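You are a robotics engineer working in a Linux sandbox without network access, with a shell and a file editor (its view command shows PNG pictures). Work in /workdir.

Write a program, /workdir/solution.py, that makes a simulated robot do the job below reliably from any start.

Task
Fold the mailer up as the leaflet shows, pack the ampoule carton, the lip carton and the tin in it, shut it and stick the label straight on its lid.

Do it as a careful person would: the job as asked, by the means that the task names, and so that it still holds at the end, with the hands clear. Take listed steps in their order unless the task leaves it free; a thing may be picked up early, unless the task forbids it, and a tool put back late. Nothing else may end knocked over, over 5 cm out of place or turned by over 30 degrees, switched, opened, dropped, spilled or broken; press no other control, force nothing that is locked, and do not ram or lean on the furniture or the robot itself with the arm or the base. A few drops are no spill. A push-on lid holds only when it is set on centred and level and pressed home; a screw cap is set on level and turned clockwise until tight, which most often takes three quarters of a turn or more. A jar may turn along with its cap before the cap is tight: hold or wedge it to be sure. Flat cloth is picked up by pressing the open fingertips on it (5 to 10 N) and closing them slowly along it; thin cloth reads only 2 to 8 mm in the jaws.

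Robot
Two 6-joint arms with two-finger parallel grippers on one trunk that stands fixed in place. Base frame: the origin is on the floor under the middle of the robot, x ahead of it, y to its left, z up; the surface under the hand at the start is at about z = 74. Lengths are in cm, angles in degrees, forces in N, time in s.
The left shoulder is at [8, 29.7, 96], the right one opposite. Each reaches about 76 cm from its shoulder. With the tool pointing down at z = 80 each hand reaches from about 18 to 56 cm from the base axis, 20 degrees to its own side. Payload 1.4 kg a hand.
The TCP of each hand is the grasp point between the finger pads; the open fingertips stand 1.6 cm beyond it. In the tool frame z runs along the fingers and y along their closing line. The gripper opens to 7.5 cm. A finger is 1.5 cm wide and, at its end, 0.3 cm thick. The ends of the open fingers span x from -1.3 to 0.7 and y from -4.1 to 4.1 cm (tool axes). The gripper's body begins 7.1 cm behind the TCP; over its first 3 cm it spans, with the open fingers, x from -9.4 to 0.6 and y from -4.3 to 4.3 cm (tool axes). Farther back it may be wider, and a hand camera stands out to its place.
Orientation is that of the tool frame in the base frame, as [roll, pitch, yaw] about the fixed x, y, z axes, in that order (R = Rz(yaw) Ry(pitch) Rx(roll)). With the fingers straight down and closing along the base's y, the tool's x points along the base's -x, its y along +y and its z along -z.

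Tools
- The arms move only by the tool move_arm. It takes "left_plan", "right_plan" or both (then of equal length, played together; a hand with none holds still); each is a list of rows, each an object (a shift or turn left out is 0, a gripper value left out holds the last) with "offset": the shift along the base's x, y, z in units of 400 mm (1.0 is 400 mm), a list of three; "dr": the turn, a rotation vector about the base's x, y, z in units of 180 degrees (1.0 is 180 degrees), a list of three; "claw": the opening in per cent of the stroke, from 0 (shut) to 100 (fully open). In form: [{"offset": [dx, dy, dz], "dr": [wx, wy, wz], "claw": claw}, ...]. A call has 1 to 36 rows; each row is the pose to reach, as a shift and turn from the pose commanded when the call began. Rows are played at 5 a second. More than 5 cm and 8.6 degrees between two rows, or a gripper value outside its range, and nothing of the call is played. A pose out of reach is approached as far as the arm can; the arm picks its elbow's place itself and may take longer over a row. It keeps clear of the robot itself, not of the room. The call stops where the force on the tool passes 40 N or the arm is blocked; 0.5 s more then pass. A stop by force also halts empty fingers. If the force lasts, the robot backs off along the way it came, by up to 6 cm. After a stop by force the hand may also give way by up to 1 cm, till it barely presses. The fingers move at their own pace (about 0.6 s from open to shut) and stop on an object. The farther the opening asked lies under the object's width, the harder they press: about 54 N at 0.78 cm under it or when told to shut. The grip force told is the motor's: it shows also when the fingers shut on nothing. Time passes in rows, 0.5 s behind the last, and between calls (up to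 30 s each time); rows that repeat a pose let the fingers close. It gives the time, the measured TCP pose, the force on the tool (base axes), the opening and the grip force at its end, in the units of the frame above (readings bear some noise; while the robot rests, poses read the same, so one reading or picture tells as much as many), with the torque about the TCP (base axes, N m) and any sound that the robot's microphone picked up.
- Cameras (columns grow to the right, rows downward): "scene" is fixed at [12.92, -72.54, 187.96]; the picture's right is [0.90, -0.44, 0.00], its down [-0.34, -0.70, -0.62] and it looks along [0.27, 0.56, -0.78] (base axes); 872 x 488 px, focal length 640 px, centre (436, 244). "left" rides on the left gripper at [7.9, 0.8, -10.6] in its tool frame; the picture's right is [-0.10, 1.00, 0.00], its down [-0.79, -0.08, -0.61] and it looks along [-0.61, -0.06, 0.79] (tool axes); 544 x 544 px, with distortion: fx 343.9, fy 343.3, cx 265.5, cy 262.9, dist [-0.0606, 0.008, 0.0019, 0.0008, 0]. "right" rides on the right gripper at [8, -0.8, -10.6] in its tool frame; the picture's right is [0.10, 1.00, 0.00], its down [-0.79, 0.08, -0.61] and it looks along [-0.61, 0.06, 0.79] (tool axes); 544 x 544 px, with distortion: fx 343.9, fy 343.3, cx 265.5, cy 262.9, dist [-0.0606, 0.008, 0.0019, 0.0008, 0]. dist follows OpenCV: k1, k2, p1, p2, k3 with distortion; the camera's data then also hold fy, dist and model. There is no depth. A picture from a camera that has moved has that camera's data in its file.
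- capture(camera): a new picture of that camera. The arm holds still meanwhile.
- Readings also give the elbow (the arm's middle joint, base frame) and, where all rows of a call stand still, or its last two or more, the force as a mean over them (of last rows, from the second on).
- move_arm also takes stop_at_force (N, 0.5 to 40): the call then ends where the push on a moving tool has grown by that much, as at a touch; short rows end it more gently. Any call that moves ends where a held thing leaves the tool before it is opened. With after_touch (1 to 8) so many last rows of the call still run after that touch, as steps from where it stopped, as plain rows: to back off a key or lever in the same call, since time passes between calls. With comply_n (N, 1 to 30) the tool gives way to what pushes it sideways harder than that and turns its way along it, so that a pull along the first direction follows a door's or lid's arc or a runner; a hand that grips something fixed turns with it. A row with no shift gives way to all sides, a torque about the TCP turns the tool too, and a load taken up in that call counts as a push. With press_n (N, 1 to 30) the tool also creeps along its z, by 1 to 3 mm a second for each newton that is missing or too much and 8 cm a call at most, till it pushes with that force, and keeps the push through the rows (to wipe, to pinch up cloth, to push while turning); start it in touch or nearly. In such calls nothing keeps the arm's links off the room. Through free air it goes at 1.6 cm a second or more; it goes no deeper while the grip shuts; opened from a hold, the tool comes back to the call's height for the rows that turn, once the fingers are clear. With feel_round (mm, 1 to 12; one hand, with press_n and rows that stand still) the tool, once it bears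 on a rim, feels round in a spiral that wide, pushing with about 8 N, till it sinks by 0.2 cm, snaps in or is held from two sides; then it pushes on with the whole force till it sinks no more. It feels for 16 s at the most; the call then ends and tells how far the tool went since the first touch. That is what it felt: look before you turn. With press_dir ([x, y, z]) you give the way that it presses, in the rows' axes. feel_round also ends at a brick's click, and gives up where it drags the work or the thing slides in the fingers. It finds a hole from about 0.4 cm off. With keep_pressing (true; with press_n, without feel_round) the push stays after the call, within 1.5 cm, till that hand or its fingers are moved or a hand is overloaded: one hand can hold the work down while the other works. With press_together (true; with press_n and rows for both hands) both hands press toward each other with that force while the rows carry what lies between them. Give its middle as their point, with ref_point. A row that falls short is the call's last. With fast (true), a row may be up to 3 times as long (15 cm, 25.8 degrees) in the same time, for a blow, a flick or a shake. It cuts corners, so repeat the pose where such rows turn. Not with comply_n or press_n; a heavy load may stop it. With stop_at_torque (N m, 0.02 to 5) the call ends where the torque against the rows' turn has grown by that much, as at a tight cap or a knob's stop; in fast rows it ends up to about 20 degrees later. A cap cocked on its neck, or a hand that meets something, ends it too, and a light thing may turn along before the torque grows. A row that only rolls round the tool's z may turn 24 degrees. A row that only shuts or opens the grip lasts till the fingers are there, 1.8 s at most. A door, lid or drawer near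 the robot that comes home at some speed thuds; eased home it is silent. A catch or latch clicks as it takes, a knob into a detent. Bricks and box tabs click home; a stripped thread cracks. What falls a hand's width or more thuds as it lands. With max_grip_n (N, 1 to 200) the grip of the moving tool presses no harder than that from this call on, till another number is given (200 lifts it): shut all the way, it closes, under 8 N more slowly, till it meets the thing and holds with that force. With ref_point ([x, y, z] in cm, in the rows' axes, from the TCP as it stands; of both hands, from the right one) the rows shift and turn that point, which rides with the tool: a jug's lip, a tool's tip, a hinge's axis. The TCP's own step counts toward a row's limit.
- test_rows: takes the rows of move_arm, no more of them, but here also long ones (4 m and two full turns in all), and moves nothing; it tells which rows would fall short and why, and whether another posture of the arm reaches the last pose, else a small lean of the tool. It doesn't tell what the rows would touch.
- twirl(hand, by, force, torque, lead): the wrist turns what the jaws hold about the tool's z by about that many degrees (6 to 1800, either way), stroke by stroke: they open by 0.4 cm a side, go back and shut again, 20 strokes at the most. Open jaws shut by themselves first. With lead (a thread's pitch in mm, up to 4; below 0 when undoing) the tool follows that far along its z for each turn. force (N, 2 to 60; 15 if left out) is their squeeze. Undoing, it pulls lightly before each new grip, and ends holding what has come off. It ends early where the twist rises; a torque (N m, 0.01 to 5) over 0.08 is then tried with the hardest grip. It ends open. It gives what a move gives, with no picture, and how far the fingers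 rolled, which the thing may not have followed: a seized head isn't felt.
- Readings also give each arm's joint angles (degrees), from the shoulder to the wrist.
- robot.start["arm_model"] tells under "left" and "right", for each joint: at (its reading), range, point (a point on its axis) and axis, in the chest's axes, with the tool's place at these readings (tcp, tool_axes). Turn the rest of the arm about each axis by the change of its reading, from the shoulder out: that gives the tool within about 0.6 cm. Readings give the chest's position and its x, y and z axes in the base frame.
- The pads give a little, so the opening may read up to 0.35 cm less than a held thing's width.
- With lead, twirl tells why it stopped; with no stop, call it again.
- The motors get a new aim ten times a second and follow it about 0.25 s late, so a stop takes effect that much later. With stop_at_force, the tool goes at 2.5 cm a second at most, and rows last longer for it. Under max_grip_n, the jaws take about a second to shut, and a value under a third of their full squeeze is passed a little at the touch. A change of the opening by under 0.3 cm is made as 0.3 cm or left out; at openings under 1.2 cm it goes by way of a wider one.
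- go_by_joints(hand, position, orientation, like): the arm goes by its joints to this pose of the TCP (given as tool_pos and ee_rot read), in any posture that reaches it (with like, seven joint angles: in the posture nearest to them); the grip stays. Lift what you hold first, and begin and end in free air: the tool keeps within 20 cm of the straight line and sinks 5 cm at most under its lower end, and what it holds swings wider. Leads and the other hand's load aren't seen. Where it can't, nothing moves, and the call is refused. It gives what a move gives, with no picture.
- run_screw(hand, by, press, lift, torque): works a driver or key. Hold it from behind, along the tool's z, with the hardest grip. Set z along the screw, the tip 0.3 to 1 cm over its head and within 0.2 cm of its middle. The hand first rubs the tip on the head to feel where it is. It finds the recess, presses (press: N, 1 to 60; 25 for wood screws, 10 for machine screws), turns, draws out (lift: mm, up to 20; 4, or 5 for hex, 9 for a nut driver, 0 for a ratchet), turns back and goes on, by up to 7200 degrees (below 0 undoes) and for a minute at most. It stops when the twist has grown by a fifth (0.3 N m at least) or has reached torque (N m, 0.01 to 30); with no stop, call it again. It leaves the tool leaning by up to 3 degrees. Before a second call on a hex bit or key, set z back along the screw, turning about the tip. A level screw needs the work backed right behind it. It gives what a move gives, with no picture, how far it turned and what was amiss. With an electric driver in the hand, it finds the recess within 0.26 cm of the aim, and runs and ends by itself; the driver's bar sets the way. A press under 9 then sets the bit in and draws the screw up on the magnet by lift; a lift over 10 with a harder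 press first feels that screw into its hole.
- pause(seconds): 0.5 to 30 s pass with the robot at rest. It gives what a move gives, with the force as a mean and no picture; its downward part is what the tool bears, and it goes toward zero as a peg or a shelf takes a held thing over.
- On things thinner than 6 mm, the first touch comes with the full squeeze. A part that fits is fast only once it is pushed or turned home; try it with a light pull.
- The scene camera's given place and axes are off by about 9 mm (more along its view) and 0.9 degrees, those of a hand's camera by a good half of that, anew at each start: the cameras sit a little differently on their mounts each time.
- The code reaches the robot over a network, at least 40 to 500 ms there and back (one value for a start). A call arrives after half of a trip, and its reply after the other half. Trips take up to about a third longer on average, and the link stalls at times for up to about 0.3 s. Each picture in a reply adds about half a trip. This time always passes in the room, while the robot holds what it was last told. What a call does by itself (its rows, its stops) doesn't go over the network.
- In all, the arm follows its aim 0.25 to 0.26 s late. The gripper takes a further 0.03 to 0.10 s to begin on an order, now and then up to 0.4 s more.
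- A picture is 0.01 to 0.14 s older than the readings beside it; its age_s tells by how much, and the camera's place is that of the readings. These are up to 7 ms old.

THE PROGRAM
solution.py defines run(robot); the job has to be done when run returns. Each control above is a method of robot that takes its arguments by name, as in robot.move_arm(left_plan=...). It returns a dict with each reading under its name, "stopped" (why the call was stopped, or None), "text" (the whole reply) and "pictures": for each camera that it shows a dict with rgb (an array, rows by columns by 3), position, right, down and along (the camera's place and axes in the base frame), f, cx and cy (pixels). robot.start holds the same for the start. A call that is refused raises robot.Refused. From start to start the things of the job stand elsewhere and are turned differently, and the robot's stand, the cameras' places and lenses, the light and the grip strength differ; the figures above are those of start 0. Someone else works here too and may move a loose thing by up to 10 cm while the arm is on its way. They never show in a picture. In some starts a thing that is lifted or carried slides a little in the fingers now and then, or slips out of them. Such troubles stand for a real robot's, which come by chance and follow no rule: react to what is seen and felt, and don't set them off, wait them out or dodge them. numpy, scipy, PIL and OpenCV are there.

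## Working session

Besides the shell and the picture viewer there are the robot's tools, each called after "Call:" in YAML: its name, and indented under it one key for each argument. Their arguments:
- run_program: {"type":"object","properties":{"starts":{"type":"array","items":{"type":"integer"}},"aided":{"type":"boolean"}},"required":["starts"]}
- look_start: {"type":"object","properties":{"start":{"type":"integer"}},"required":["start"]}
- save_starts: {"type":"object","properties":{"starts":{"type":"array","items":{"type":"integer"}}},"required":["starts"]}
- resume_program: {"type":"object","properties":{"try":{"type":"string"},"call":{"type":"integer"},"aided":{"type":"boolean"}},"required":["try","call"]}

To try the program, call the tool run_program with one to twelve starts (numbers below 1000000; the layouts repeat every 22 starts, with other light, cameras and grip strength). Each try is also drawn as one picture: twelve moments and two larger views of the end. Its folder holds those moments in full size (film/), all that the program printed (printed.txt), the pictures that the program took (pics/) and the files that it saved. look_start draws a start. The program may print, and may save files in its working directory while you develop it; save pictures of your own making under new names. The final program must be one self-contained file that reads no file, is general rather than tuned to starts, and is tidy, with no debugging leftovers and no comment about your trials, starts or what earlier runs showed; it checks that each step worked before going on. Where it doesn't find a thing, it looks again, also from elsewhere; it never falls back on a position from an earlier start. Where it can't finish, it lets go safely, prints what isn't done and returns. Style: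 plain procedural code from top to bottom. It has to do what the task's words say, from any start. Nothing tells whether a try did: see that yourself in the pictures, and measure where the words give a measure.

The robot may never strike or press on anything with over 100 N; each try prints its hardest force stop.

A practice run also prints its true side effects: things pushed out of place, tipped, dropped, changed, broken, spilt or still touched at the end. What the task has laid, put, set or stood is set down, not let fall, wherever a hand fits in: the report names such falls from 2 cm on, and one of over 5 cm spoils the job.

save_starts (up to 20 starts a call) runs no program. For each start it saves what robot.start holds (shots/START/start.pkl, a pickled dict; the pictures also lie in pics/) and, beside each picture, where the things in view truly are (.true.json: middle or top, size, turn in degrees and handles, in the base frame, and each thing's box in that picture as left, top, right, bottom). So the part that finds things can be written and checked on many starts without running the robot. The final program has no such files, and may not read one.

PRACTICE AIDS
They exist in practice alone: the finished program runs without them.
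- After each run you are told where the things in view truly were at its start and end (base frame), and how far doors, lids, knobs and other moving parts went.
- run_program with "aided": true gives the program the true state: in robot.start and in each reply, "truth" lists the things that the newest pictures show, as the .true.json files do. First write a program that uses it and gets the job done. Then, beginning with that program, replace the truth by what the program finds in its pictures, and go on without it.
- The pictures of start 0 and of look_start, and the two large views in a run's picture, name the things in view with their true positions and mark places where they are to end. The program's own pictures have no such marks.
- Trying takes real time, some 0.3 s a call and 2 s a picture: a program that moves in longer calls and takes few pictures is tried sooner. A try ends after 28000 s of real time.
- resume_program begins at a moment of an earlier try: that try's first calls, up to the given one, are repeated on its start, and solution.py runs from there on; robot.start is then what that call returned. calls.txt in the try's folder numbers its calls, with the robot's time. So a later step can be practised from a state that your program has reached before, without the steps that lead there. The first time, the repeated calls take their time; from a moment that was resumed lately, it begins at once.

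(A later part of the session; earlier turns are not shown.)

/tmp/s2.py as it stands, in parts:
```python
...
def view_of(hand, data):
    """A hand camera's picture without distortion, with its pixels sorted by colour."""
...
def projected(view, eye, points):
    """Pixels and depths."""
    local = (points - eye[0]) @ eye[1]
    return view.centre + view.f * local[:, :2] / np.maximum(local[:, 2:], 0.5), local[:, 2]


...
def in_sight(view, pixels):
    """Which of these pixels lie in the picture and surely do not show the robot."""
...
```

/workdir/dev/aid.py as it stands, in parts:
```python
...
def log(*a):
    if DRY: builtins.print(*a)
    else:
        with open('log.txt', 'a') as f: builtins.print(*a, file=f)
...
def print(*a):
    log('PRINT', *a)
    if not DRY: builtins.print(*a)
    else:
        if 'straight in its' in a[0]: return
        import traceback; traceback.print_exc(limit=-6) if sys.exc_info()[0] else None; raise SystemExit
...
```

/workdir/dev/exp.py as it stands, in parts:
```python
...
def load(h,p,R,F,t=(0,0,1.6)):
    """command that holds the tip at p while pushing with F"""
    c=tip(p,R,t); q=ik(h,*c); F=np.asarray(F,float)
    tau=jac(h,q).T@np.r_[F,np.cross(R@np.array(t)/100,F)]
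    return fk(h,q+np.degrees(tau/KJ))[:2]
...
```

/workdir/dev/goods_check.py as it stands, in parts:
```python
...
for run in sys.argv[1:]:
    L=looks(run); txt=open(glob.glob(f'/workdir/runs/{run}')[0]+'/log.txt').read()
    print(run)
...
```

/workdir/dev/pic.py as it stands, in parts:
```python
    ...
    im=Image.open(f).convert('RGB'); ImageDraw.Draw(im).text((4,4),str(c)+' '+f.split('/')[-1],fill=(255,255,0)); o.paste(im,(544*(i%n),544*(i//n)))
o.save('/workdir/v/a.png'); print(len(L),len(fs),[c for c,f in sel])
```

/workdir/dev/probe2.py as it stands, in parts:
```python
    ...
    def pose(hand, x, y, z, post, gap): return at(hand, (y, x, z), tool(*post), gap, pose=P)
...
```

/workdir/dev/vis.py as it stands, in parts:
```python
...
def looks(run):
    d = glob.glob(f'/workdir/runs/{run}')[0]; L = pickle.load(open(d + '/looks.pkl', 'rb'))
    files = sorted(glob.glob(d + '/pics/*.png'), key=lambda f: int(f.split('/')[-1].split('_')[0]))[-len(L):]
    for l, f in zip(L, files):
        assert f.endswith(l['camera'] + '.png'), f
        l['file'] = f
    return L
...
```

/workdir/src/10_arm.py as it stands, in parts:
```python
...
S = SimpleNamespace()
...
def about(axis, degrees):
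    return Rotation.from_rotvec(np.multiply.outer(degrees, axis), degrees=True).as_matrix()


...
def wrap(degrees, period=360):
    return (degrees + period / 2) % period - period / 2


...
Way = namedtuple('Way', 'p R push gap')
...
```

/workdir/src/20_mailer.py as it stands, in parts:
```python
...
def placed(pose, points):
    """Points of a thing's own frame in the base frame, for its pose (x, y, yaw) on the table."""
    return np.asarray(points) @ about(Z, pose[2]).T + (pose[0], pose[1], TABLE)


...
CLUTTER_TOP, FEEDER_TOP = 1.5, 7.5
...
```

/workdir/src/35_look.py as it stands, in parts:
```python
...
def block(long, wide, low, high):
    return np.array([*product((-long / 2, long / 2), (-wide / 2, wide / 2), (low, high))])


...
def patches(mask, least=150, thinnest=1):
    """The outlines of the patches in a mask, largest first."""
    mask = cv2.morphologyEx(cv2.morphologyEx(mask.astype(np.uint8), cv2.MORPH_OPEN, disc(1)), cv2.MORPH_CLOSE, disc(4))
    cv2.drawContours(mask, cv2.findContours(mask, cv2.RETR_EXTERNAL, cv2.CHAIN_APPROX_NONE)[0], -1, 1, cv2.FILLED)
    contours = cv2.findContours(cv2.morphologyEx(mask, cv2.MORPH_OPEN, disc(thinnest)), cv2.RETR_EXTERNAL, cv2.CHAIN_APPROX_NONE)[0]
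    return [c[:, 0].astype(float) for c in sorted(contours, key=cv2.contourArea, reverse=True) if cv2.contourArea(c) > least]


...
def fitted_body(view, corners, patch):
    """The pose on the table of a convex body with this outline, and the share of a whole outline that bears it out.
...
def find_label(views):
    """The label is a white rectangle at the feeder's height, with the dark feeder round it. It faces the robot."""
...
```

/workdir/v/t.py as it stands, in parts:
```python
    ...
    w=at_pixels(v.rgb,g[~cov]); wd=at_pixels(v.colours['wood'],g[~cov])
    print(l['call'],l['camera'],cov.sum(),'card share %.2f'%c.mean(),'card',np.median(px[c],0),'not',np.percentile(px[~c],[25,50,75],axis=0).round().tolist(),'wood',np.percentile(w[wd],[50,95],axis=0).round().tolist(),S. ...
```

```bash
cd /workdir && cat > dev/jumps.py <<'EOF'
#!/usr/bin/env python3
"""jumps.py RUN...: things that moved between two captures"""
import sys,glob,pickle
import numpy as np
for pat in sys.argv[1:]:
  for d in sorted(glob.glob('/workdir/runs/'+pat)):
    try: L=pickle.load(open(d+'/looks.pkl','rb'))
    except Exception as e: print(d,'-'); continue
    last={}
    for l in L:
        T=l['truth'] if isinstance(l['truth'],dict) else {t['name']:t for t in l['truth']}
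        for n,t in T.items():
            if 'mailer' in n or 'centre' not in t: continue
            c=np.array(t['centre'],float)
            if n in last and np.linalg.norm(c-last[n][0])>1.0 and np.linalg.norm(c-last[n][0])<14:
                print(d.split('/')[-1],n,last[n][2],'->',l['call'],last[n][0],c,last[n][1],t.get('yaw'))
            last[n]=(c,t.get('yaw'),l['call'])
EOF
python3 - <<'EOF'
import pickle
L=pickle.load(open('/workdir/runs/080_start12/looks.pkl','rb'))
print(L[5].keys()); t=L[5].get('truth'); print(type(t), list(t)[:12] if t else None)
EOF
python3 dev/jumps.py '080_*' '078_*' '073_*' 2>&1 | head -60
```

```text
dict_keys(['call', 'camera', 'truth', 'fresh', 'state', 'reply'])
<class 'dict'> ['mailer', 'ampoule carton', 'mailer inside', 'lip carton', 'tin', 'label', 'mailer front wall', 'mailer left front ear', 'mailer right front ear', 'mailer left outer wall', 'mailer left wall top', 'mailer left inner wall']
080_start10 ampoule carton 415 -> 420 [37.8  3.  84.1] [39.4  4.2 75.1] 180.0 -175.0
080_start10 lip carton 429 -> 434 [38.1  3.6 84.5] [38.3  3.9 76.7] 92.0 93.0
080_start10 tin 446 -> 451 [39.1  3.6 83.7] [39.   3.6 78.3] -123.0 -123.0
080_start10 label 533 -> 549 [39.5  1.3 85.9] [37.8  1.2 80.9] -89.0 -90.0
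080_start12 ampoule carton 337 -> 342 [38.2  2.6 84. ] [39.1  3.  75.1] 180.0 180.0
080_start12 lip carton 351 -> 356 [37.9  2.2 84.1] [38.5  2.7 76.7] 91.0 91.0
080_start12 tin 359 -> 368 [47.6 40.3 75.2] [57.  38.3 75.2] -95.0 -94.0
080_start12 tin 408 -> 413 [39.3  2.5 84.1] [38.9  2.7 78.3] -133.0 -133.0
080_start12 label 494 -> 511 [39.9  0.8 85.8] [38.2  0.4 80.9] -89.0 -88.0
080_start16 ampoule carton 365 -> 370 [38.8  1.4 84. ] [40.   1.8 75.1] 0.0 1.0
080_start16 lip carton 381 -> 386 [38.3  2.1 84. ] [39.   2.4 76.7] -90.0 -89.0
080_start16 tin 395 -> 400 [39.5  1.7 83.8] [39.6  1.8 78.3] 51.0 52.0
080_start16 label 482 -> 498 [39.6 -0.3 85.5] [38.2 -0.4 80.9] -88.0 -89.0
080_start18 ampoule carton 315 -> 320 [37.6  0.4 84.2] [38.6  0.6 75.1] 2.0 2.0
080_start18 lip carton 333 -> 338 [37.5  0.9 84.1] [38.4  1.2 76.7] -89.0 -88.0
080_start18 tin 347 -> 352 [38.7  0.7 83.4] [39.1  0.6 78.3] 55.0 55.0
080_start18 label 442 -> 459 [39.2  0.  85.9] [37.7 -0.8 80.9] -88.0 -88.0
080_start19 ampoule carton 319 -> 324 [37.8 -0.1 84.1] [39.   0.5 75.1] -180.0 -179.0
080_start19 lip carton 334 -> 339 [38.   0.1 84.4] [38.5  0.7 76.7] 90.0 91.0
080_start19 tin 348 -> 353 [39.1  0.2 83.5] [39.1  0.2 78.3] -81.0 -81.0
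080_start19 label 433 -> 449 [39.7 -1.7 85.8] [38.2 -1.8 80.9] -90.0 -90.0
080_start2 ampoule carton 378 -> 383 [38.5 -0.4 84.1] [39.7  0.3 75.1] -180.0 -179.0
080_start2 lip carton 392 -> 397 [38.4 -0.1 84.5] [38.9  0.4 76.7] 91.0 91.0
080_start2 tin 406 -> 411 [39.1  0.1 83.7] [39.2  0.5 78.3] -11.0 -11.0
080_start2 label 491 -> 508 [39.8 -2.3 85.8] [38.9 -2.7 80.9] -88.0 -89.0
080_start20 ampoule carton 374 -> 379 [38.7  4.7 84. ] [39.5  5.  75.1] 180.0 180.0
080_start20 lip carton 388 -> 393 [38.8  4.1 84.2] [39.2  4.5 76.7] 90.0 89.0
080_start20 tin 402 -> 407 [39.3  4.4 83.5] [39.2  4.5 78.3] -154.0 -154.0
080_start20 label 493 -> 511 [39.8  2.2 86.4] [38.7  1.7 80.9] -88.0 -88.0
080_start3 ampoule carton 351 -> 356 [38.4 -0.6 84.4] [39.7 -0.2 75.1] 0.0 0.0
080_start3 lip carton 367 -> 372 [38.6 -0.8 84.2] [39.6 -0.1 76.7] -89.0 -88.0
080_start3 tin 381 -> 386 [39.4 -0.4 83.8] [39.5 -0.1 78.3] 175.0 176.0
080_start3 label 468 -> 485 [40.6 -2.7 86.3] [39.5 -3.7 80.9] -85.0 -91.0
080_start4 ampoule carton 323 -> 328 [38.2  2.1 84.3] [39.3  2.4 75.1] -179.0 -179.0
080_start4 lip carton 337 -> 342 [38.2  2.  84.2] [38.8  2.4 76.7] 92.0 92.0
080_start4 tin 351 -> 356 [39.3  1.9 83.7] [39.1  2.2 78.3] -36.0 -36.0
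080_start4 label 437 -> 453 [39.6 -1.1 86.2] [38.2 -0.7 80.9] -89.0 -89.0
080_start6 ampoule carton 132 -> 140 [66.1 18.6 75.2] [65.6 20.4 75.2] -81.0 -93.0
080_start6 lip carton 132 -> 140 [48.3 16.4 75.2] [47.7 21.8 75.2] -81.0 -93.0
080_start6 tin 132 -> 140 [55.5 17.3 75.2] [55.  21.2 75.2] -83.0 -94.0
080_start6 goods tray 193 -> 196 [58.7 17.7 74.6] [58.2 21.  74.6] -83.0 -95.0
080_start6 ampoule carton 347 -> 352 [38.3 -3.2 83.7] [39.9 -2.6 75.1] -180.0 -176.0
080_start6 lip carton 365 -> 370 [37.6 -2.2 84.2] [38.7 -1.4 76.7] -90.0 -89.0
080_start6 tin 381 -> 386 [39.4 -2.  83.2] [39.6 -2.8 78.3] -80.0 -79.0
080_start6 label 467 -> 483 [39.3 -5.7 86.6] [37.9 -5.7 80.9] -89.0 -90.0
080_start8 ampoule carton 344 -> 349 [37.3  2.9 84.1] [38.3  3.3 75.1] -179.0 -178.0
080_start8 lip carton 358 -> 363 [37.1  3.2 84.3] [37.5  3.7 76.7] -87.0 -87.0
080_start8 tin 372 -> 377 [38.2  3.3 83.5] [38.3  3.2 78.3] -82.0 -82.0
080_start8 label 458 -> 475 [38.9  0.8 86.5] [37.5  0.6 80.9] -84.0 -85.0
080_start9 ampoule carton 395 -> 400 [36.6  0.7 84. ] [37.5  1.3 75.1] 179.0 179.0
080_start9 lip carton 411 -> 416 [35.8  1.6 84. ] [36.8  2.1 76.7] 91.0 92.0
080_start9 tin 425 -> 430 [37.5  1.4 83.8] [37.4  1.6 78.3] -24.0 -23.0
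080_start9 label 504 -> 512 [ 42.1 -36.4  81.5] [ 47.4 -36.4  81.5] -92.0 -80.0
078_start10 label 26 -> 31 [ 41.8 -27.6  81.5] [ 46.1 -26.1  81.5] -81.0 -104.0
078_start10 label feeder 26 -> 31 [ 46.1 -27.   77.7] [ 50.3 -27.1  77.7] -81.0 -104.0
078_start11 ampoule carton 359 -> 364 [38.3  2.9 84.3] [39.4  3.2 75.1] 0.0 1.0
078_start11 lip carton 373 -> 378 [38.   2.6 84.3] [38.7  3.3 76.7] 91.0 92.0
078_start11 tin 388 -> 393 [39.2  2.1 84.1] [38.6  2.6 78.3] 95.0 95.0
078_start11 label 537 -> 554 [40.1 -2.7 87.2] [38.1 -2.5 80.9] -88.0 -89.0
078_start12 ampoule carton 352 -> 355 [32.2 15.1 99.9] [36.5 14.8 95.6] -80.0 -180.0
```

```bash
cd /workdir && sed -n 1,125p src/30_vision.py
```

```text
# ---------------------------------------------------------------- pictures

# The table's colour, as the logarithms of red and of blue over green.
WOOD = np.array([0.15, -0.37])
FINGER_END = np.array([(-1.2, 0, -0.95), (-0.6, 0, 0), (0.5, 0, 0), (0.5, 0.3, 0), (0.5, 0.62, -1.3)])


def smoothed(image, sigma):
    return cv2.GaussianBlur(image, (0, 0), sigma)


def disc(radius):
    return cv2.getStructuringElement(cv2.MORPH_ELLIPSE, (2 * radius + 1,) * 2)


def view_of(hand, data):
    """A hand camera's picture without distortion, with its pixels sorted by colour."""
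    given, wanted = (np.array([[data['f'], 0, data['cx']], [0, fy, data['cy']], [0, 0, 1]]) for fy in (data['fy'], data['f']))
    rgb = smoothed(cv2.undistort(data['rgb'], given, np.array(data['dist']), None, wanted).astype(np.float32), 1.2) + 2
    view = SimpleNamespace(hand=hand, rgb=rgb, bright=rgb.max(2), f=data['f'], centre=np.array([data['cx'], data['cy']]),
                           read={side: reading(side) for side in HANDS}, given=np.array(data['position']),
                           given_axes=Rotation.from_matrix(np.column_stack([data['right'], data['down'], data['along']])).as_matrix())
    lit, chroma = view.bright > 35, np.log(rgb[..., ::2] / rgb[..., 1:2])
    wood = (view.bright > 55) & (length(chroma - WOOD) < 0.2)
    if wood.mean() > 0.1:
        S.cast[hand] = np.median(chroma[wood], 0) - WOOD
    warm, cool = (chroma - S.cast[hand]).transpose(2, 0, 1)
    view.colours = {'card': lit & (warm + cool > 0.15) & (warm > 0.17) & (warm < 0.85),
                    'wood': (view.bright > 45) & (warm + cool < -0.07) & (cool < -0.2) & (warm > 0.05),
                    'white': (view.bright > 90) & (abs(warm) < 0.17) & (abs(cool + 0.04) < 0.18),
                    'ampoule carton': lit & (cool - warm > 0.3) & (cool > 0.12),
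                    'lip carton': lit & (warm > 0.65) & (cool > -0.15),
                    'tin': lit & (warm < -0.12) & (cool < -0.2)}
    place_camera(view)
    add_card_marks(view)
    return view


def place_camera(view):
    """Corrects the camera's given place by all that is known of the arm's error."""
    read = view.read[view.hand]
    view.tips = as_true(view.hand, read)
    turn = view.tips.R @ read.R.T
    view.eye = view.tips.p + turn @ (view.given - read.p) + view.tips.R @ S.mount[view.hand], turn @ view.given_axes


def eye_of(view, error):
    """The camera's place and axes if the fingertips are shifted and turned by this much more."""
    turn = turned(error[3:6])
    return view.tips.p + error[:3] + turn @ (view.eye[0] - view.tips.p), turn @ view.eye[1]


def rays_of(view, eye, pixels):
    return np.c_[(pixels - view.centre) / view.f, np.ones(len(pixels))] @ eye[1].T


def projected(view, eye, points):
    """Pixels and depths."""
    local = (points - eye[0]) @ eye[1]
    return view.centre + view.f * local[:, :2] / np.maximum(local[:, 2:], 0.5), local[:, 2]


def on_level(view, pixels, height):
    rays = rays_of(view, view.eye, pixels)
    return view.eye[0] + rays * (TABLE + height - view.eye[0][2]) / np.minimum(rays[:, 2:], -0.02)


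def in_sight(view, pixels):
    """Which of these pixels lie in the picture and surely do not show the robot."""
    rays = rays_of(view, view.eye, pixels)
    rays /= length(rays)[:, None]
    clear = ((pixels > 3) & (pixels < np.array(view.bright.shape[::-1]) - 4)).all(1)
    for hand, read in view.read.items():
        centres, radii = arm_balls(hand, joints_of(hand, [read]), [read.gap], S.error[hand])
        centres, radii = centres[0] - view.eye[0], radii + (0.55 if hand == view.hand else 1.2)
        apart = length(centres) > radii + 0.3
        clear &= (rays @ centres[apart].T < np.sqrt(length(centres[apart]) ** 2 - radii[apart] ** 2)).all(1)
    return clear


def at_pixels(image, pixels):
    columns, rows = np.clip(np.round(pixels).astype(int), 0, np.array(image.shape[1::-1]) - 1).T
    return image[rows, columns]


def mount_error(view):
    """How far a hand's camera sits from its given place, in tool axes, from the outline of the open fingertips."""
    tips, eye = view.tips, view.eye
    points, normals = [], []
    for side in (-1, 1):
        corners = tips.p + (FINGER_END * (1, side, 1) + side * tips.gap / 2 * Y) @ tips.R.T
        pixels = projected(view, eye, corners)[0]
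        for k in range(len(corners) - 1):
            normal = (pixels[k + 1] - pixels[k])[::-1] * (1, -1)
            points += [*np.linspace(corners[k], corners[k + 1], 8)[1:-1]]
            normals += [normal / length(normal) * np.sign(normal @ (pixels[k] - pixels.mean(0)))] * 6
    shade, best = np.log(view.bright), np.zeros(3)
    for step in (0.09, 0.02):
        shifts = best + step * np.array([*product(range(-14, 15), range(-14, 15), range(-16, 17, 2))]) @ eye[1].T
        pixels = projected(view, eye, (points - shifts[:, None]).reshape(-1, 3))[0].reshape(len(shifts), -1, 2)
        outer, inner = (cv2.remap(shade, np.float32(pixels + side * np.array(normals)), None, cv2.INTER_LINEAR) for side in (2, -2))
        contrast = np.minimum((np.exp(outer - inner) - 1) / (np.exp(outer - inner) + 1), 0.9)
        best, found = shifts[contrast.mean(1).argmax()], contrast[contrast.mean(1).argmax()]
    return S.mount[view.hand] + best @ tips.R if np.percentile(found, 15) > 0.15 else None


def without_print(view):
    """The card in a picture, without the small patches of its colour that lie on white, as on the leaflet."""
    card = view.colours['card']
    count, labels = cv2.connectedComponents(card.astype(np.uint8))
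    around = cv2.dilate(labels.astype(np.float32), disc(5)).astype(int)
    area, white, wood = (np.bincount(around[mask], minlength=count) for mask in (card, view.colours['white'], view.colours['wood']))
    return card & ((white <= wood) | (area > 0.3 * area.max()))[labels]


def add_card_marks(view):
    """Adds the card's edges (pixels and outward normals) and a grid of pixels that show card or bare table."""
    pink = smoothed(view.rgb @ np.float32([1, -2, 1]), 0.8)
    scale = 125 / np.maximum(cv2.dilate(pink, disc(4)), 14)
    slopes = [cv2.Sobel(pink, cv2.CV_32F, *order) * scale for order in ((1, 0), (0, 1))]
    pixels = np.argwhere(cv2.Canny(*(slope.astype(np.int16) for slope in slopes), 60, 110, L2gradient=True))[::2, ::-1].astype(float)
    normals = -np.column_stack([at_pixels(slope, pixels) for slope in slopes])
    normals /= length(normals)[:, None]
```

```bash
cd /workdir && cat src/20_mailer.py | sed -n 60,259p
```

```text
    contour = outline.astype(np.float32)
    return np.array([p for p in product(*axes) if cv2.pointPolygonTest(contour, p, True) > -0.2])


def along_outline(outline, step):
    return np.vstack([np.linspace(a, b, int(np.ceil(length(b - a) / step)), endpoint=False)
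                      for a, b in zip(outline, np.roll(outline, -1, 0))])


PANEL_POINTS = {name: grid_in(panel.outline, 1.3) for name, panel in PANELS.items()}
BLANK_OUTLINE = np.pad(np.vstack([along_outline(panel.outline, 3) for panel in PANELS.values()]), ((0, 0), (0, 1)))


def placed(pose, points):
    """Points of a thing's own frame in the base frame, for its pose (x, y, yaw) on the table."""
    return np.asarray(points) @ about(Z, pose[2]).T + (pose[0], pose[1], TABLE)


def mailer_points(folds, without=()):
    frames = panel_frames(folds)
    return placed(S.mailer, np.vstack([points @ frames[name][0][:, :2].T + frames[name][1]
                                       for name, points in PANEL_POINTS.items() if name not in without]))


def edge_height(name):
    R, t = panel_frames(S.folds)[name]
    return (PANEL_POINTS[name] @ R[:, :2].T + t)[:, 2].max()


def tool(lean=0, forward=0, yaw=0, spin=0):
    """Tool axes on the mailer. At zero the fingers point down and close along u, with the camera in front.

    The hand leans out to its own side and the fingers point forward; a spin of 90 puts the camera outside.
    """
    return about(Z, -yaw) @ about(Y, lean) @ about(X, forward) @ about(Z, spin + 90) @ TOOL_DOWN


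def at(hand, place, R, gap=0.0, push=(0, 0, 0), finger=None, pose=None):
    """A waypoint on the mailer, mirrored for the left hand.

    With finger (a direction), it is the tip of the finger on that side that comes to the place.
    """
    place = np.array(place, float)
    if finger is not None:
        place -= np.sign(R[:, 1] @ finger) * gap / 2 * R[:, 1]
    pose = S.mailer if pose is None else pose
    to_base = about(Z, pose[2]) @ np.diag([OUTWARD[hand], 1, 1])
    return Way(placed(pose, np.zeros(3)) + to_base @ place, to_base @ R @ np.diag([1, OUTWARD[hand], 1]), to_base @ np.array(push, float), gap)


def dip(R):
    """How far the lowest corner of the shut fingers lies under the middle of their tips."""
    return 0.5 * abs(R[2, 0]) + 0.3 * abs(R[2, 1])


def tip_on_mailer(hand):
    offset = as_true(hand, reading(hand)).p - placed(S.mailer, np.zeros(3))
    return offset @ about(Z, S.mailer[2]) * (OUTWARD[hand], 1, 1)


# ---------------------------------------------------------------- choosing postures and routes

CLUTTER_TOP, FEEDER_TOP = 1.5, 7.5
SIZES = {'feeder': (13.5, 13.3), 'label': (8.5, 11)}


def obstacles(without=(), sweeps=()):
    """Points of all that stands on the table, with the mailer also in the given further states of folding."""
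    clouds = [mailer_points({**S.folds, **folds}, without) for folds in ({}, *sweeps)]
    for name, (width, depth) in SIZES.items():
        if name in S.places and name not in without:
            top = grid_in(rectangle(-width / 2, width / 2, -depth / 2, depth / 2), 1.5)
            clouds += [placed(S.places[name], np.c_[top, np.full(len(top), z)]) for z in np.arange(FEEDER_TOP + 0.8, 4, -1.4)]
    if 'clutter' not in without:
        clouds.append(S.clutter + CLUTTER_TOP * Z)
    points = np.vstack([*clouds, shoulder('left') - 50 * X])
    return cKDTree(points[points[:, 2] > TABLE + 0.9])


def swept(hand, ways, berth=0.0):
    """The balls that the arm fills along these waypoints, as it stands and as it is commanded, with a berth round its wrist."""
    dense = filled({hand: list(ways)}, 3, 10)[hand]
    (q, commanded, strain), gaps = loaded_joints(hand, dense), [w.gap for w in dense]
    centres, radii = arm_balls(hand, q, gaps, S.error[hand])
    q, centres = np.vstack([q, commanded]), np.vstack([centres, arm_balls(hand, commanded, gaps, NO_ERROR)[0]])
    radii[:len(ARM_BALLS)] += berth * (ARM_BALLS[:, 0] == 2)
    trees = {radius: cKDTree(centres[:, radii == radius].reshape(-1, 3)) for radius in np.unique(radii)}
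    return SimpleNamespace(q=q, centres=centres, radii=radii, real=len(dense), strain=strain, trees=trees)


def room_for(arm, cloud, other):
    """For each step, the least room between an arm and the table, the things on it, the robot's body and the other arm."""
    centres = arm.centres[:arm.real]
    rooms = [(cloud.query(centres, distance_upper_bound=9)[0] - arm.radii).min(1),
             (centres[..., 2] - TABLE - arm.radii)[:, :len(ARM_BALLS)].min(1)]
    ahead, above = arm.centres[:, 5:, 0] - BEAM[0], arm.centres[:, 5:, 2] - BEAM[1]
    own = [np.hypot(np.maximum(ahead, 0), np.maximum(above, 0)) + np.minimum(np.maximum(ahead, above), 0) - arm.radii[5:],
           length(abs(arm.centres[:, 14:, :2]) - shoulder('left')[:2]) - SHOULDER_RADIUS - arm.radii[14:]]
    for radius, tree in other.trees.items() if other else ():
        own.append(tree.query(arm.centres, distance_upper_bound=radius + 10)[0] - arm.radii - radius - 1)
    return np.concatenate([*rooms, np.hstack(own).min(1) - S.wariness]).reshape(-1, arm.real).min(0)


def trouble(hand, ways, cloud, other):
    """A cost that grows as the waypoints near the joints' limits, a stretched arm, a strained wrist or a collision."""
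    arm = swept(hand, ways)
    margin = limit_margin(arm.q)
    if margin < 1:
        return 1000 - margin
    room = room_for(arm, cloud, other).min()
    return (max(7 - margin, 0) + 0.015 * max(55 - arm.q[:, 2].min(), 0) ** 2 + 0.3 * max(arm.strain - 13, 0)
            + max(arm.strain - MOST_STRAIN, 0) + 4 * max(1.5 - room, 0) + 30 * max(0.3 - room, 0))


def standing(hand):
    return swept(hand, [S.aim[hand]])


def cheapest(candidates, rough, further, most=None):
    """The candidate with the least sum of a rough cost and a further one that takes long to work out, and that sum."""
    best, least = None, np.inf
    for cost, candidate in sorted(((rough(candidate), candidate) for candidate in candidates), key=lambda pair: pair[0])[:most]:
        if cost >= least:
            break
        cost += further(candidate)
        if cost < least:
            best, least = candidate, cost
    return best, least


def least_trouble(hand, make, cloud, other, **choices):
    """The arguments for make whose waypoints are the least trouble, and that trouble. Of each choice the first is liked best."""
    def arguments(ranks):
        return {name: values[rank] for (name, values), rank in zip(choices.items(), ranks)}
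    best, least = cheapest(product(*(range(len(values)) for values in choices.values())), lambda ranks: 0.5 * sum(ranks),
                           lambda ranks: trouble(hand, make(**arguments(ranks)), cloud, other))
    return arguments(best), least


def choose(hand, make, cloud, other, **choices):
    best, least = least_trouble(hand, make, cloud, other, **choices)
    if least >= 1000:
        raise Failed(f'the {hand} hand finds no posture for its work')
    return best


def by_joints(hand, nodes):
    """Waypoints that lead from node to node evenly in all joints."""
    q = joints_of(hand, nodes, S.error[hand])
    ways = []
    for k, node in enumerate(nodes[1:]):
        if 0 in (k, len(nodes) - 2 - k) and length(node.p - nodes[k].p) == 0:
            continue
        count = steps_between(nodes[k], node, 3, 6)
        inner = tip_poses(hand, np.linspace(q[k], q[k + 1], count + 1), S.error[hand])
        gaps = np.linspace(nodes[k].gap, node.gap, count + 1)
        ways += [Way(p, R, np.zeros(3), gap) for p, R, gap in zip(*inner, gaps)][1:-1] + [node]
    return ways


def parked(hand, gap):
    return Way(np.array([31, -27.0 * OUTWARD[hand], TABLE + 20]), TOOL_DOWN, np.zeros(3), gap)


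def travel(hand, goal, **options):
    """Goes through free air by the most direct route that keeps clear."""
    here = shifted(S.aim[hand], 0)
    cloud, other, out = obstacles(), standing(OTHER[hand]), -OUTWARD[hand] * Y
    detours = [up * Z + aside * out - back * X for up, aside, back in (
        (0, 0, 0), (5, 0, 0), (2, 5, 0), (3, 0, 6), (11, 0, 0), (3, 7, 8), (9, 0, 7), (6, 12, 4), (2, 0, 17), (2, 21, 0), (2, 5, 25))]

    def route(first, last):
        return by_joints(hand, [here, shifted(here, first), shifted(goal, last), goal])

    def crowding(pair):
        arm = swept(hand, [here, *route(*pair)])
        if limit_margin(arm.q) <= -2:
            return np.inf
        room = room_for(arm, cloud, other)
        return (np.maximum(3 - room, 0) ** 2).sum() + 30 * max(0.5 - room.min(), 0) + max(3 - limit_margin(arm.q), 0)
    best = cheapest(product(detours, detours), lambda pair: 0.15 * length(np.array(pair)).sum(), crowding)[0]
    if best is None:
        raise Failed(f'the {hand} hand finds no way to its work')
    stroke(hand, route(*best), cm=4, degrees=8, **options)
    true_up(hand)


def park(hand):
    travel(hand, parked(hand, S.aim[hand].gap))


def arrive(goals):
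    """Brings both hands to their goals, the one first that the other is less in the way of."""
    cloud = obstacles()
    costs = {hand: trouble(hand, [goal], cloud, standing(OTHER[hand])) for hand, goal in goals.items()}
    order = sorted(goals, key=costs.get)
    if costs[order[0]] > 6:
        park(order[1])
    for hand in order:
        travel(hand, goals[hand])
```

```bash
cd /workdir && cat dev/aid.py
```

```text
# ================================================================ development aids
import builtins, pickle, json, base64, sys, time
np.set_printoptions(precision=2, suppress=True, linewidth=200)
T = {}; QS = []
DRY = __name__ == '__main__'
def log(*a):
    if DRY: builtins.print(*a)
    else:
        with open('log.txt', 'a') as f: builtins.print(*a, file=f)
def note(r):
    for t in r.get('truth') or []: T[t['name']] = t
def short(n): return ''.join(w[0] if w not in ('wing', 'top') else w[0].upper() for w in n.split())
def angles(r):
    d = {t['name'].replace('mailer ', ''): t for t in r.get('truth') or []}
    m = d.get('mailer')
    return (f"{m['centre'][0]},{m['centre'][1]},{m['yaw']:.0f} t{m.get('tilt')} " if m else '') + ' '.join(short(n) + ':%.0f' % t['now'] for n, t in sorted(d.items()) if 'now' in t and abs(t['now']) > 1.5)
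class Spy:
    def __init__(self, robot): self.r = robot; self.start = robot.start; self.n = 0; self.Refused = robot.Refused; self.looks = []
    def move_arm(self, **kw):
        r = self.r.move_arm(**kw); self.n += 1; note(r)
        extra = [l for l in r['text'].split('\n') if l and not l.startswith(('left_', 'right_', 'left joints allow', 'right joints allow', 'time_s', 'chest', 'truth', 'stops so'))]
        if extra or r['stopped']: log('   TEXT', (r['stopped'] or '')[:170], [e[:150] for e in extra if not e.startswith('stopped')], r['left_ft_force'], r['right_ft_force'])
        return r
    def capture(self, camera):
        r = self.r.capture(camera=camera); self.n += 1; note(r)
        if VERBOSE: log(f'#{self.n + BASE} cap {camera[0]}', angles(r))
        self.looks.append(dict(call=self.n + BASE, camera=camera, truth=dict(T), fresh=[t['name'] for t in r.get('truth') or []], state=state(('room', 'clutter')), reply={k: v for k, v in S.reply.items() if k not in ('pictures', 'truth')}))
        if not DRY: pickle.dump(self.looks, open('looks.pkl', 'wb'))
        return r
    def __getattr__(self, k): return getattr(self.r, k)
def state(skip=()): return pickle.loads(pickle.dumps({k: (v if k not in ('aim', 'sent') else {h: tuple(w) for h, w in v.items()}) for k, v in vars(S).items() if k not in ('robot', 'reply', 'views', 'held', 'taken_along', *skip)} | {'held': {h: tuple(w) for h, w in S.held.items()}}))
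def checkpoint(name):
    log(f'== {name} t={S.reply["time_s"]}')
    if not DRY: pickle.dump((S.robot.n + BASE, state(), T), open(f'cp_{name}.pkl', 'wb'))
def why(arm, cloud, other):
    c = arm.centres[:arm.real]; d, i = cloud.query(c); d = d - arm.radii; r, b = np.unravel_index(d.argmin(), d.shape)
    loc = (cloud.data[i[r, b]] - placed(S.mailer, np.zeros(3))) @ about(Z, S.mailer[2])
    out = 'cloud %.1f ball %d row %d/%d at %s' % (d.min(), b, r, arm.real, loc.round(0))
    out += ' table %.1f' % (c[..., 2] - TABLE - arm.radii)[:, :len(ARM_BALLS)].min()
    out += ' beam %.1f' % (np.hypot(np.maximum(arm.centres[:, 5:, 0] - BEAM[0], 0), np.maximum(arm.centres[:, 5:, 2] - BEAM[1], 0)) - arm.radii[5:]).min()
    if other is not None: out += ' arm %.1f' % min((length(arm.centres[:, :, None] - o[None, None]) - arm.radii[:, None] - other.radii).min() for o in other.centres)
    return out
_move, _choose = move, choose
def move(plans, *a, **k):
    ok = _move(plans, *a, **k)
    f = sys._getframe(1); names = []
    while f and len(names) < 2:
        if f.f_code.co_name not in ('stroke', 'grip', 'together'): names.append(f'{f.f_code.co_name}:{f.f_lineno}')
        f = f.f_back
    if VERBOSE and not DRY and (VERBOSE > 1 or not names[0].startswith(('travel', 'let_go')) or not ok):
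        B = about(Z, S.mailer[2])
        for h, w in list(plans.items())[:1 if names[0].startswith(('lead_round', 'pinch_fold')) else 2]:
            f1 = lambda v: ' '.join('%.1f' % x for x in v)
            log(f'#{S.robot.n + BASE} {names[0].split(":")[0]} {h[0]} tip {f1(tip_on_mailer(h))} err {f1((as_true(h, reading(h)).p - w[-1].p) @ B * (OUTWARD[h], 1, 1))} F {" ".join("%.0f" % x for x in np.array(S.reply[h + "_ft_force"]) @ B * (OUTWARD[h], 1, 1))} g{S.reply[h + "_finger_gap"]} |', angles(S.reply))
    return ok
def choose(hand, make, cloud, other, **choices):
    t = time.time(); c = _choose(hand, make, cloud, other, **choices); ways = make(**c); arm = swept(hand, ways)
    cost = trouble(hand, ways, cloud, other)
    if cost > 3 or (DRY and '-v' in sys.argv):
        log('  choose', sys._getframe(1).f_code.co_name, hand[0], {k: (v if np.ndim(v) < 2 else [i for i, x in enumerate(choices[k]) if x is v][0]) for k, v in c.items()},
            'cost %.1f margin %.0f q3 %.0f strain %.0f room %.1f (%.1fs)' % (cost, limit_margin(arm.q), arm.q[:, 2].min(), arm.strain, room_for(arm, cloud, other).min(), time.time() - t), why(arm, cloud, other) if room_for(arm, cloud, other).min() < 1 else '')
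    return c
_stroke = stroke
def stroke(hand, ways, *a, **k):
    if sys._getframe(1).f_code.co_name == 'travel':
        arm = swept(hand, [S.aim[hand]._replace(push=np.zeros(3)), *ways]); room = room_for(arm, obstacles(), standing(OTHER[hand])).min()
        if room < 1: log('  TRAVEL', hand, sys._getframe(2).f_code.co_name, 'room %.1f margin %.0f' % (room, limit_margin(arm.q)), why(arm, obstacles(), standing(OTHER[hand])))
    return _stroke(hand, ways, *a, **k)
def pose_of(t): return np.array([t['centre'][0], t['centre'][1], t['yaw']])
def true_folds(): return {**({'front wall': 0} if DRY else {}), **{n[7:].replace('lid wing', 'wing'): t['now'] for n, t in T.items() if 'now' in t and n.startswith('mailer ')}}
_learn = learn
def learn(fit):
    ok = _learn(fit); tf = true_folds(); st = dict(zip(NAMES[1:], fit.state[9:]))
    line = '   fit %s %s sh %.2f st %.2f n%d cam %.1f %.1f' % (fit.view.hand[0], 'ok' if ok else 'BAD', fit.share, fit.stray, len(fit.view.edges), length(fit.state[:3]), length(fit.state[3:6]))
    line += ' M %.1f %.1f %.0f' % tuple(fit.state[6:9])
    if 'mailer' in T: d = fit.state[6:9] - pose_of(T['mailer']); line += ' (d %.1f %.1f %.1f)' % (d[0], d[1], wrap(d[2]))
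    line += ''.join(' %s:%.0f%s' % (short(n), st[n], '/%.0f' % tf[n] if n in tf else '') for n in st if n in fit.guessed or abs(st[n] - tf.get(n, st[n])) > 12)
    if VERBOSE or not ok: log(line)
    return ok
_sighting, _find_label, _in_hand, _plan_taking, _plan_laying, _taking = sighting, find_label, label_in_hand, plan_taking, plan_laying, label_taking_ways
def sighting(views, name):
    r = _sighting(views, name); t = T.get(name)
    log('   sight', name, len(views), r, (pose_of(t), t['centre'][2]) if t else '', 'in %.1f' % inside_by(name, r[0]) if r else ''); return r
def find_label(views):
    r = _find_label(views); log('   label', r, S.places.get('label'), pose_of(T['label']) if 'label' in T else ''); return r
def label_in_hand(view, hold):
    r = _in_hand(view, hold); log('   in hand', hold, r and np.array(r), T.get('label')); return r
def plan_taking(*a):
    r = _plan_taking(*a); hand = r[0]; ways = taking_ways(hand, *a, *r[1:])
    log('  plan', a[0], r, 'take %.1f' % trouble(hand, ways, obstacles(without=['clutter']), None), 'lay', np.array(_plan_laying(hand, a[0], r[1]))); return r
_drag, _make_room = drag, make_room
def drag(target):
    log('  drag', S.mailer, '->', target, 'room', np.array([blank_room(p) for p in np.linspace(S.mailer, target, 5)])); return _drag(target)
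_plan_drag = plan_drag
def plan_drag(pair, target):
    t = time.process_time(); r = _plan_drag(pair, target); log('    plan', pair[:, :2].ravel(), target, '%.1f' % r[0], [list(p.values()) for p in r[2].values()], '%.0f s' % (time.process_time() - t)); return r
def make_room(unfit, *later, strokes=()):
    t = time.process_time(); m = S.mailer; _make_room(unfit, *later, strokes=strokes)
    if strokes: log('  room', unfit.__name__, m, '->', S.mailer, 'unfit %.1f (%.0f s)' % (unfit(S.mailer), time.process_time() - t))
class Dry:
    Refused = RuntimeError
    def __init__(self, start):
        self.start = pickle.load(open(f'/workdir/shots/{start}/start.pkl', 'rb')); self.time = 0; self.pics = 0
        self.start['truth'] = sum((json.load(open(f'/workdir/shots/{start}/pics/000_{c}.true.json'))['things'] for c in ('scene', 'left', 'right')), [])
        self.s = {k: v for k, v in self.start.items() if k != 'truth'}; self.s['text'] = ''
    def move_arm(self, **kw):
        for h in HANDS:
            for r in kw.get(h + '_plan', [])[-1:]:
                self.s[h + '_tool_pos'] = np.array(self.s[h + '_tool_pos']) + 40 * np.array(r['offset'])
                self.s[h + '_ee_rot'] = Rotation.from_matrix(turned(180 * np.array(r['dr'])) @ Rotation.from_euler('xyz', self.s[h + '_ee_rot'], degrees=True).as_matrix()).as_euler('xyz', degrees=True)
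                self.s[h + '_finger_gap'] = r['claw'] * 0.075; n = len(kw[h + '_plan'])
        self.s['time_s'] = round(self.s['time_s'] + 0.8 + 0.2 * n, 1)
        return dict(self.s)
    def capture(self, camera): return dict(self.s)
def begin(robot):
    global BASE
    _set_up(robot); S.robot = Spy(robot); note(robot.start); S.done = []
    if RESUME:
        BASE, st, t = pickle.loads(base64.b64decode(RESUME[min(RESUME, key=lambda t: abs(t - robot.start['time_s']))])); T.update(t)
        for k, v in st.items(): setattr(S, k, v if k not in ('aim', 'sent') else {h: Way(*w) for h, w in v.items()})
        S.held = {h: Hold(*w) if len(w) == 4 else w for h, w in S.held.items()}; S.views = []
        if not DRY: note(robot.start)
        else:
            for h, w in S.sent.items(): robot.s.update({h + '_tool_pos': w.p - FINGERTIP * w.R[:, 2], h + '_ee_rot': Rotation.from_matrix(w.R).as_euler('xyz', degrees=True)})
_set_up, set_up = set_up, begin
def print(*a):
    log('PRINT', *a)
    if not DRY: builtins.print(*a)
    else:
        if 'straight in its' in a[0]: return
        import traceback; traceback.print_exc(limit=-6) if sys.exc_info()[0] else None; raise SystemExit
def tracked(f):
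    def g(*a, **k):
        name = '_'.join([f.__name__] + [x for x in a if isinstance(x, str)]).replace(' ', '_')
        if DRY and ('-v' in sys.argv or 'slide' in name or 'front_ear_right' in name): log('>', name, S.mailer, a if 'slide' in name else '')
        if not DRY and sys._getframe(1).f_code.co_name.endswith('_next'): checkpoint('%03d_%s' % (S.robot.n + BASE, name))
        if name == STOP: raise Stop
        return f(*a, **k)
    return g
class Stop(Exception): pass
STOP = None
for n in 'fold_front_wall fold_front_ear lift_side_flap fold_back_ear build_left_wall build_right_wall slide_box take_good lay_good fold_lid_flaps shut_lid take_label lay_label press_label lay_straight'.split(): globals()[n] = tracked(globals()[n])
if DRY:
    def look(hand, guesses=None, spread=None):
        S.robot.looks.append(0); S.folds.update({n: a[0 if n in LID_PARTS else -1] for n, a in (guesses or {}).items()}); return SimpleNamespace(colours={'white': 0}) if S.label_laid else 'look'
    def picture(hand): S.robot.looks.append(0)
    def find_mailer(views, unsure=()): return True
    def tip_on_mailer(hand): return (S.aim[hand].p - placed(S.mailer, np.zeros(3))) @ about(Z, S.mailer[2]) * (OUTWARD[hand], 1, 1)
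    def true_up(hand): pass
    def lost_good(hand): return False
    def pinch(hand, name, force=200): grip(hand, 0, force)
    _seat = seating_way
    def seating_way(hand, gap, down=0, lean=0):
        S.clicks += down > 20; return _seat(hand, gap, down, lean)
    def sighting(views, name): return (np.array([*placed(S.mailer, (0, STACK_V, 0))[:2], S.mailer[2]]), 1) if views == ['look'] else (pose_of(T[name]) + (0, 0, 90 * (name[0] == 'a')), TRAY_FLOOR)
    def find_label(views): return True
    def label_in_hand(view, hold): return hold
    def patches(*a): return []
    _grip, _pf = grip, pinch_fold
    def grip(hand, gap, force=200, wait=0):
        _grip(hand, gap, force, wait)
        if force == 22: S.reply[hand + '_finger_gap'] = 5
    def pinch_fold(hand, ways, pressed=0):
        _pf(hand, ways, pressed); S.reply[hand + '_finger_gap'] = 0.5
    def survey():
        look_from(LOOKOUTS); S.views = []
        if hasattr(S, 'room'): return
        S.mailer = pose_of(T['mailer']); S.mailer[2] = wrap(S.mailer[2] + 90) - 90; L = S.places['label'] = pose_of(T['label']); S.places['feeder'] = np.r_[placed(L, (0, 4.3, 0))[:2], L[2]]; S.edge = L[0] - 24
        tray = pose_of(T['goods tray']) if 'goods tray' in T else np.array([T['tin']['centre'][0] + 2.5, T['tin']['centre'][1], T['tin']['yaw']])
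        cl = np.zeros(TABLE_CELLS.shape[:2], np.uint8)
        for pose, size in ((tray, (13.5, 30.5)), (S.places['feeder'], (12.5, 15)), (np.array([S.edge + 70, S.mailer[1], -90]), (36, 38))):
            cl |= (abs((TABLE_CELLS - placed(pose, np.zeros(3))) @ about(Z, pose[2]))[..., :2] < np.array(size) / 2).all(-1)
        S.clutter = TABLE_CELLS[cl > 0]; S.room = cv2.distanceTransform(1 - cl, cv2.DIST_L2, 5) - cv2.distanceTransform(cl, cv2.DIST_L2, 5) - 0.5 + cl
BASE, VERBOSE, RESUME = 0, 1, None
```

```bash
cd /workdir && ls dev; ls runs/080_start9/pics | tail -4; cat runs/080_start9/pics/557_right.json | head -c 600; grep -l looks.pkl dev/*.py; python3 - <<'EOF'
import json
for k in (9,2,0):
    for t in json.load(open(f'/workdir/shots/{k}/pics/000_scene.true.json'))['things']:
        if 'label' in t['name']: print(k,t)
EOF
```

```text
aid.py
all.py
base.py
box.py
coll.py
coll0.py
e2.py
e3.py
e_lift.py
ed.py
exp.py
goods_check.py
jumps.py
kin.py
lay.py
lg
lidmap.py
mk
p1.py
p2.py
p3.py
p4.py
pic.py
probe2.py
probes.py
pry.py
reach.py
rollmap.py
rollmap2.py
s1.py
sheet.py
side.py
t1.py
t10.py
t11.py
t2.py
t3.py
t4.py
t5.py
t6.py
t7.py
t8.py
t9.py
t_dr.py
t_fw.py
t_fw2.py
t_fw3.py
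t_lid.py
t_ls.py
t_map.py
truthlook.py
vis.py
627_right.json
627_right.png
630_right.json
630_right.png
{"position": [28.6, -36.59, 104.43], "right": [-0.0892, 0.996, 0.0093], "down": [0.8411, 0.0702, 0.5362], "along": [0.5334, 0.0556, -0.8441], "f": 343.9, "cx": 265.5, "cy": 262.9, "fy": 343.3, "dist": [-0.0606, 0.008, 0.0019, 0.0008, 0], "model": "radial", "age_s": 0.025}dev/aid.py
dev/jumps.py
dev/pic.py
dev/side.py
dev/t_dr.py
dev/vis.py
9 {'name': 'label', 'centre': [42.1, -36.4, 81.5], 'size': [6.0, 8.0, 0.0], 'yaw': -92.0, 'tilt': 0, 'foot_top_z': [81.4, 81.6], 'box': [409, 400, 471, 446]}
2 {'name': 'label', 'centre': [41.7, -43.3, 81.5], 'size': [6.0, 8.0, 0.0], 'yaw': -69.0, 'tilt': 0, 'foot_top_z': [81.4, 81.6], 'box': [584, 168, 630, 214]}
0 {'name': 'label', 'centre': [50.7, -33.2, 81.5], 'size': [6.0, 8.0, 0.0], 'yaw': -111.0, 'tilt': 0, 'foot_top_z': [81.4, 81.6], 'box': [502, 389, 547, 408]}
0 {'name': 'label feeder', 'centre': [54.7, -34.8, 77.7], 'size': [12.0, 11.8, 7.5], 'yaw': -111.0, 'tilt': 0, 'foot_top_z': [74.0, 81.5], 'box': [514, 358, 584, 438]}
```

```bash
cd /workdir && cat > dev/views.py <<'EOF'
"""exec this: gives src's namespace and views(run) -> (look, view) pairs rebuilt from a run's pictures"""
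import glob,pickle,json,sys
from PIL import Image
exec(''.join(open(p).read() for p in sorted(glob.glob('/workdir/src/*.py'))))
np.set_printoptions(precision=2, suppress=True, linewidth=200)
def run_looks(d):
    L=pickle.load(open(d+'/looks.pkl','rb'))
    fs=[f for f in sorted(glob.glob(d+'/pics/*.png')) if not f.split('/')[-1].startswith('000_')][-len(L):]
    return list(zip(L,fs))
def rebuilt(l,f):
    for k,v in l['state'].items(): setattr(S,k,v if k not in('aim','sent') else {h:Way(*w) for h,w in v.items()})
    S.reply=l['reply']; data=json.load(open(f[:-3]+'json')); data['rgb']=np.array(Image.open(f).convert('RGB'))
    return view_of(l['camera'],data)
EOF
cat > dev/t_feeder.py <<'EOF'
exec(open('/workdir/dev/views.py').read())
import re,time
FEEDER=block(12,11.8,0,FEEDER_TOP)
def find_feeder(view):
    pixels=np.argwhere(np.ones((136,136)))[:,::-1]*4.0+1.5
    seen=cv2.resize(np.uint8(in_sight(view,pixels).reshape(136,136)),view.bright.shape[::-1],interpolation=cv2.INTER_NEAREST)>0
    middle=projected(view,view.eye,placed(S.places['label'],[(0,0,FEEDER_TOP)]))[0][0]
    view.mask=view.colours['grey']&seen
    for patch in patches(view.mask,3000,5):
        if cv2.pointPolygonTest(np.float32(patch),tuple(middle),False)>0:
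            return fitted_body(view,FEEDER,patch)
    return None,0
tiles=[]
for d in sorted(glob.glob('/workdir/runs/080_*')+glob.glob('/workdir/runs/078_*')):
    try: txt=open(d+'/log.txt').read(); LL=run_looks(d)
    except Exception: continue
    for m in re.finditer(r'== \d+_take_label.*?#(\d+) cap r',txt,re.S):
        l,f=[x for x in LL if x[0]['call']==int(m[1])][0]
        v=rebuilt(l,f); find_label([v])
        ch=np.log(v.rgb[...,::2]/v.rgb[...,1:2])-S.cast['right']; v.colours['grey']=(ch[...,0]<0.17)&(ch[...,1]>-0.17)
        t=time.time(); pose,share=find_feeder(v)
        T=l['truth']; L=T['label']
        print(d[-12:],m[1],'share %.2f'%share,'label in feeder frame',None if pose is None else (np.r_[(placed(S.places['label'],np.zeros(3))-placed(pose,np.zeros(3)))@about(Z,wrap(pose[2]+82,90)-82)][:2],round(wrap(S.places['label'][2]-pose[2],90),1)),'%.1fs'%(time.time()-t))
        im=np.uint8(np.clip(v.rgb*1.5,0,255)); im[v.mask]=im[v.mask]//2+np.uint8((0,60,110))
        if pose is not None: cv2.polylines(im,[cv2.convexHull(np.int32(projected(v,v.eye,placed(pose,FEEDER))[0]))],True,(255,0,0),1)
        tiles.append(cv2.resize(im,(272,272),interpolation=cv2.INTER_AREA))
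tiles+=[tiles[0]*0]*(-len(tiles)%5)
Image.fromarray(np.vstack([np.hstack(tiles[i:i+5]) for i in range(0,len(tiles),5)])).save('/workdir/v/a.png')
EOF
python3 dev/t_feeder.py
```

```text
/078_start11 530 share 0.70 label in feeder frame (array([-0.09, -3.64]), np.float64(0.3)) 0.1s
/078_start14 469 share 0.68 label in feeder frame (array([-0.17, -3.6 ]), np.float64(0.5)) 0.0s
/078_start15 524 share 0.68 label in feeder frame (array([-0.03, -3.63]), np.float64(-0.2)) 0.1s
s/078_start2 550 share 0.68 label in feeder frame (array([ 0.08, -3.57]), np.float64(-1.0)) 0.0s
s/078_start7 509 share 0.71 label in feeder frame (array([-0.13, -3.55]), np.float64(-0.2)) 0.1s
/080_start10 526 share 0.71 label in feeder frame (array([-0.03, -3.66]), np.float64(-0.6)) 0.0s
/080_start12 486 share 0.70 label in feeder frame (array([-0.15, -3.52]), np.float64(0.8)) 0.0s
/080_start16 473 share 0.72 label in feeder frame (array([-0.28, -3.66]), np.float64(0.3)) 0.1s
/080_start18 435 share 0.70 label in feeder frame (array([ 0.1, -3.7]), np.float64(-1.1)) 0.1s
/080_start19 426 share 0.69 label in feeder frame (array([-0.13, -3.53]), np.float64(-0.4)) 0.1s
s/080_start2 484 share 0.71 label in feeder frame (array([ 0.09, -3.55]), np.float64(-1.2)) 0.0s
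/080_start20 486 share 0.75 label in feeder frame (array([-0.13, -3.71]), np.float64(0.2)) 0.1s
s/080_start3 461 share 0.74 label in feeder frame (array([-0.15, -3.6 ]), np.float64(-0.3)) 0.1s
s/080_start4 430 share 0.71 label in feeder frame (array([-0.02, -3.5 ]), np.float64(0.3)) 0.0s
s/080_start6 460 share 0.74 label in feeder frame (array([-0.08, -3.51]), np.float64(-0.2)) 0.1s
s/080_start8 451 share 0.75 label in feeder frame (array([ 0.11, -3.66]), np.float64(-2.1)) 0.0s
s/080_start9 504 share 0.72 label in feeder frame (array([-0.16, -3.46]), np.float64(0.1)) 0.1s
s/080_start9 532 share 0.77 label in feeder frame (array([-0.38,  1.64]), np.float64(13.2)) 0.1s
s/080_start9 574 share 0.77 label in feeder frame (array([-0.36,  1.67]), np.float64(13.2)) 0.0s
```

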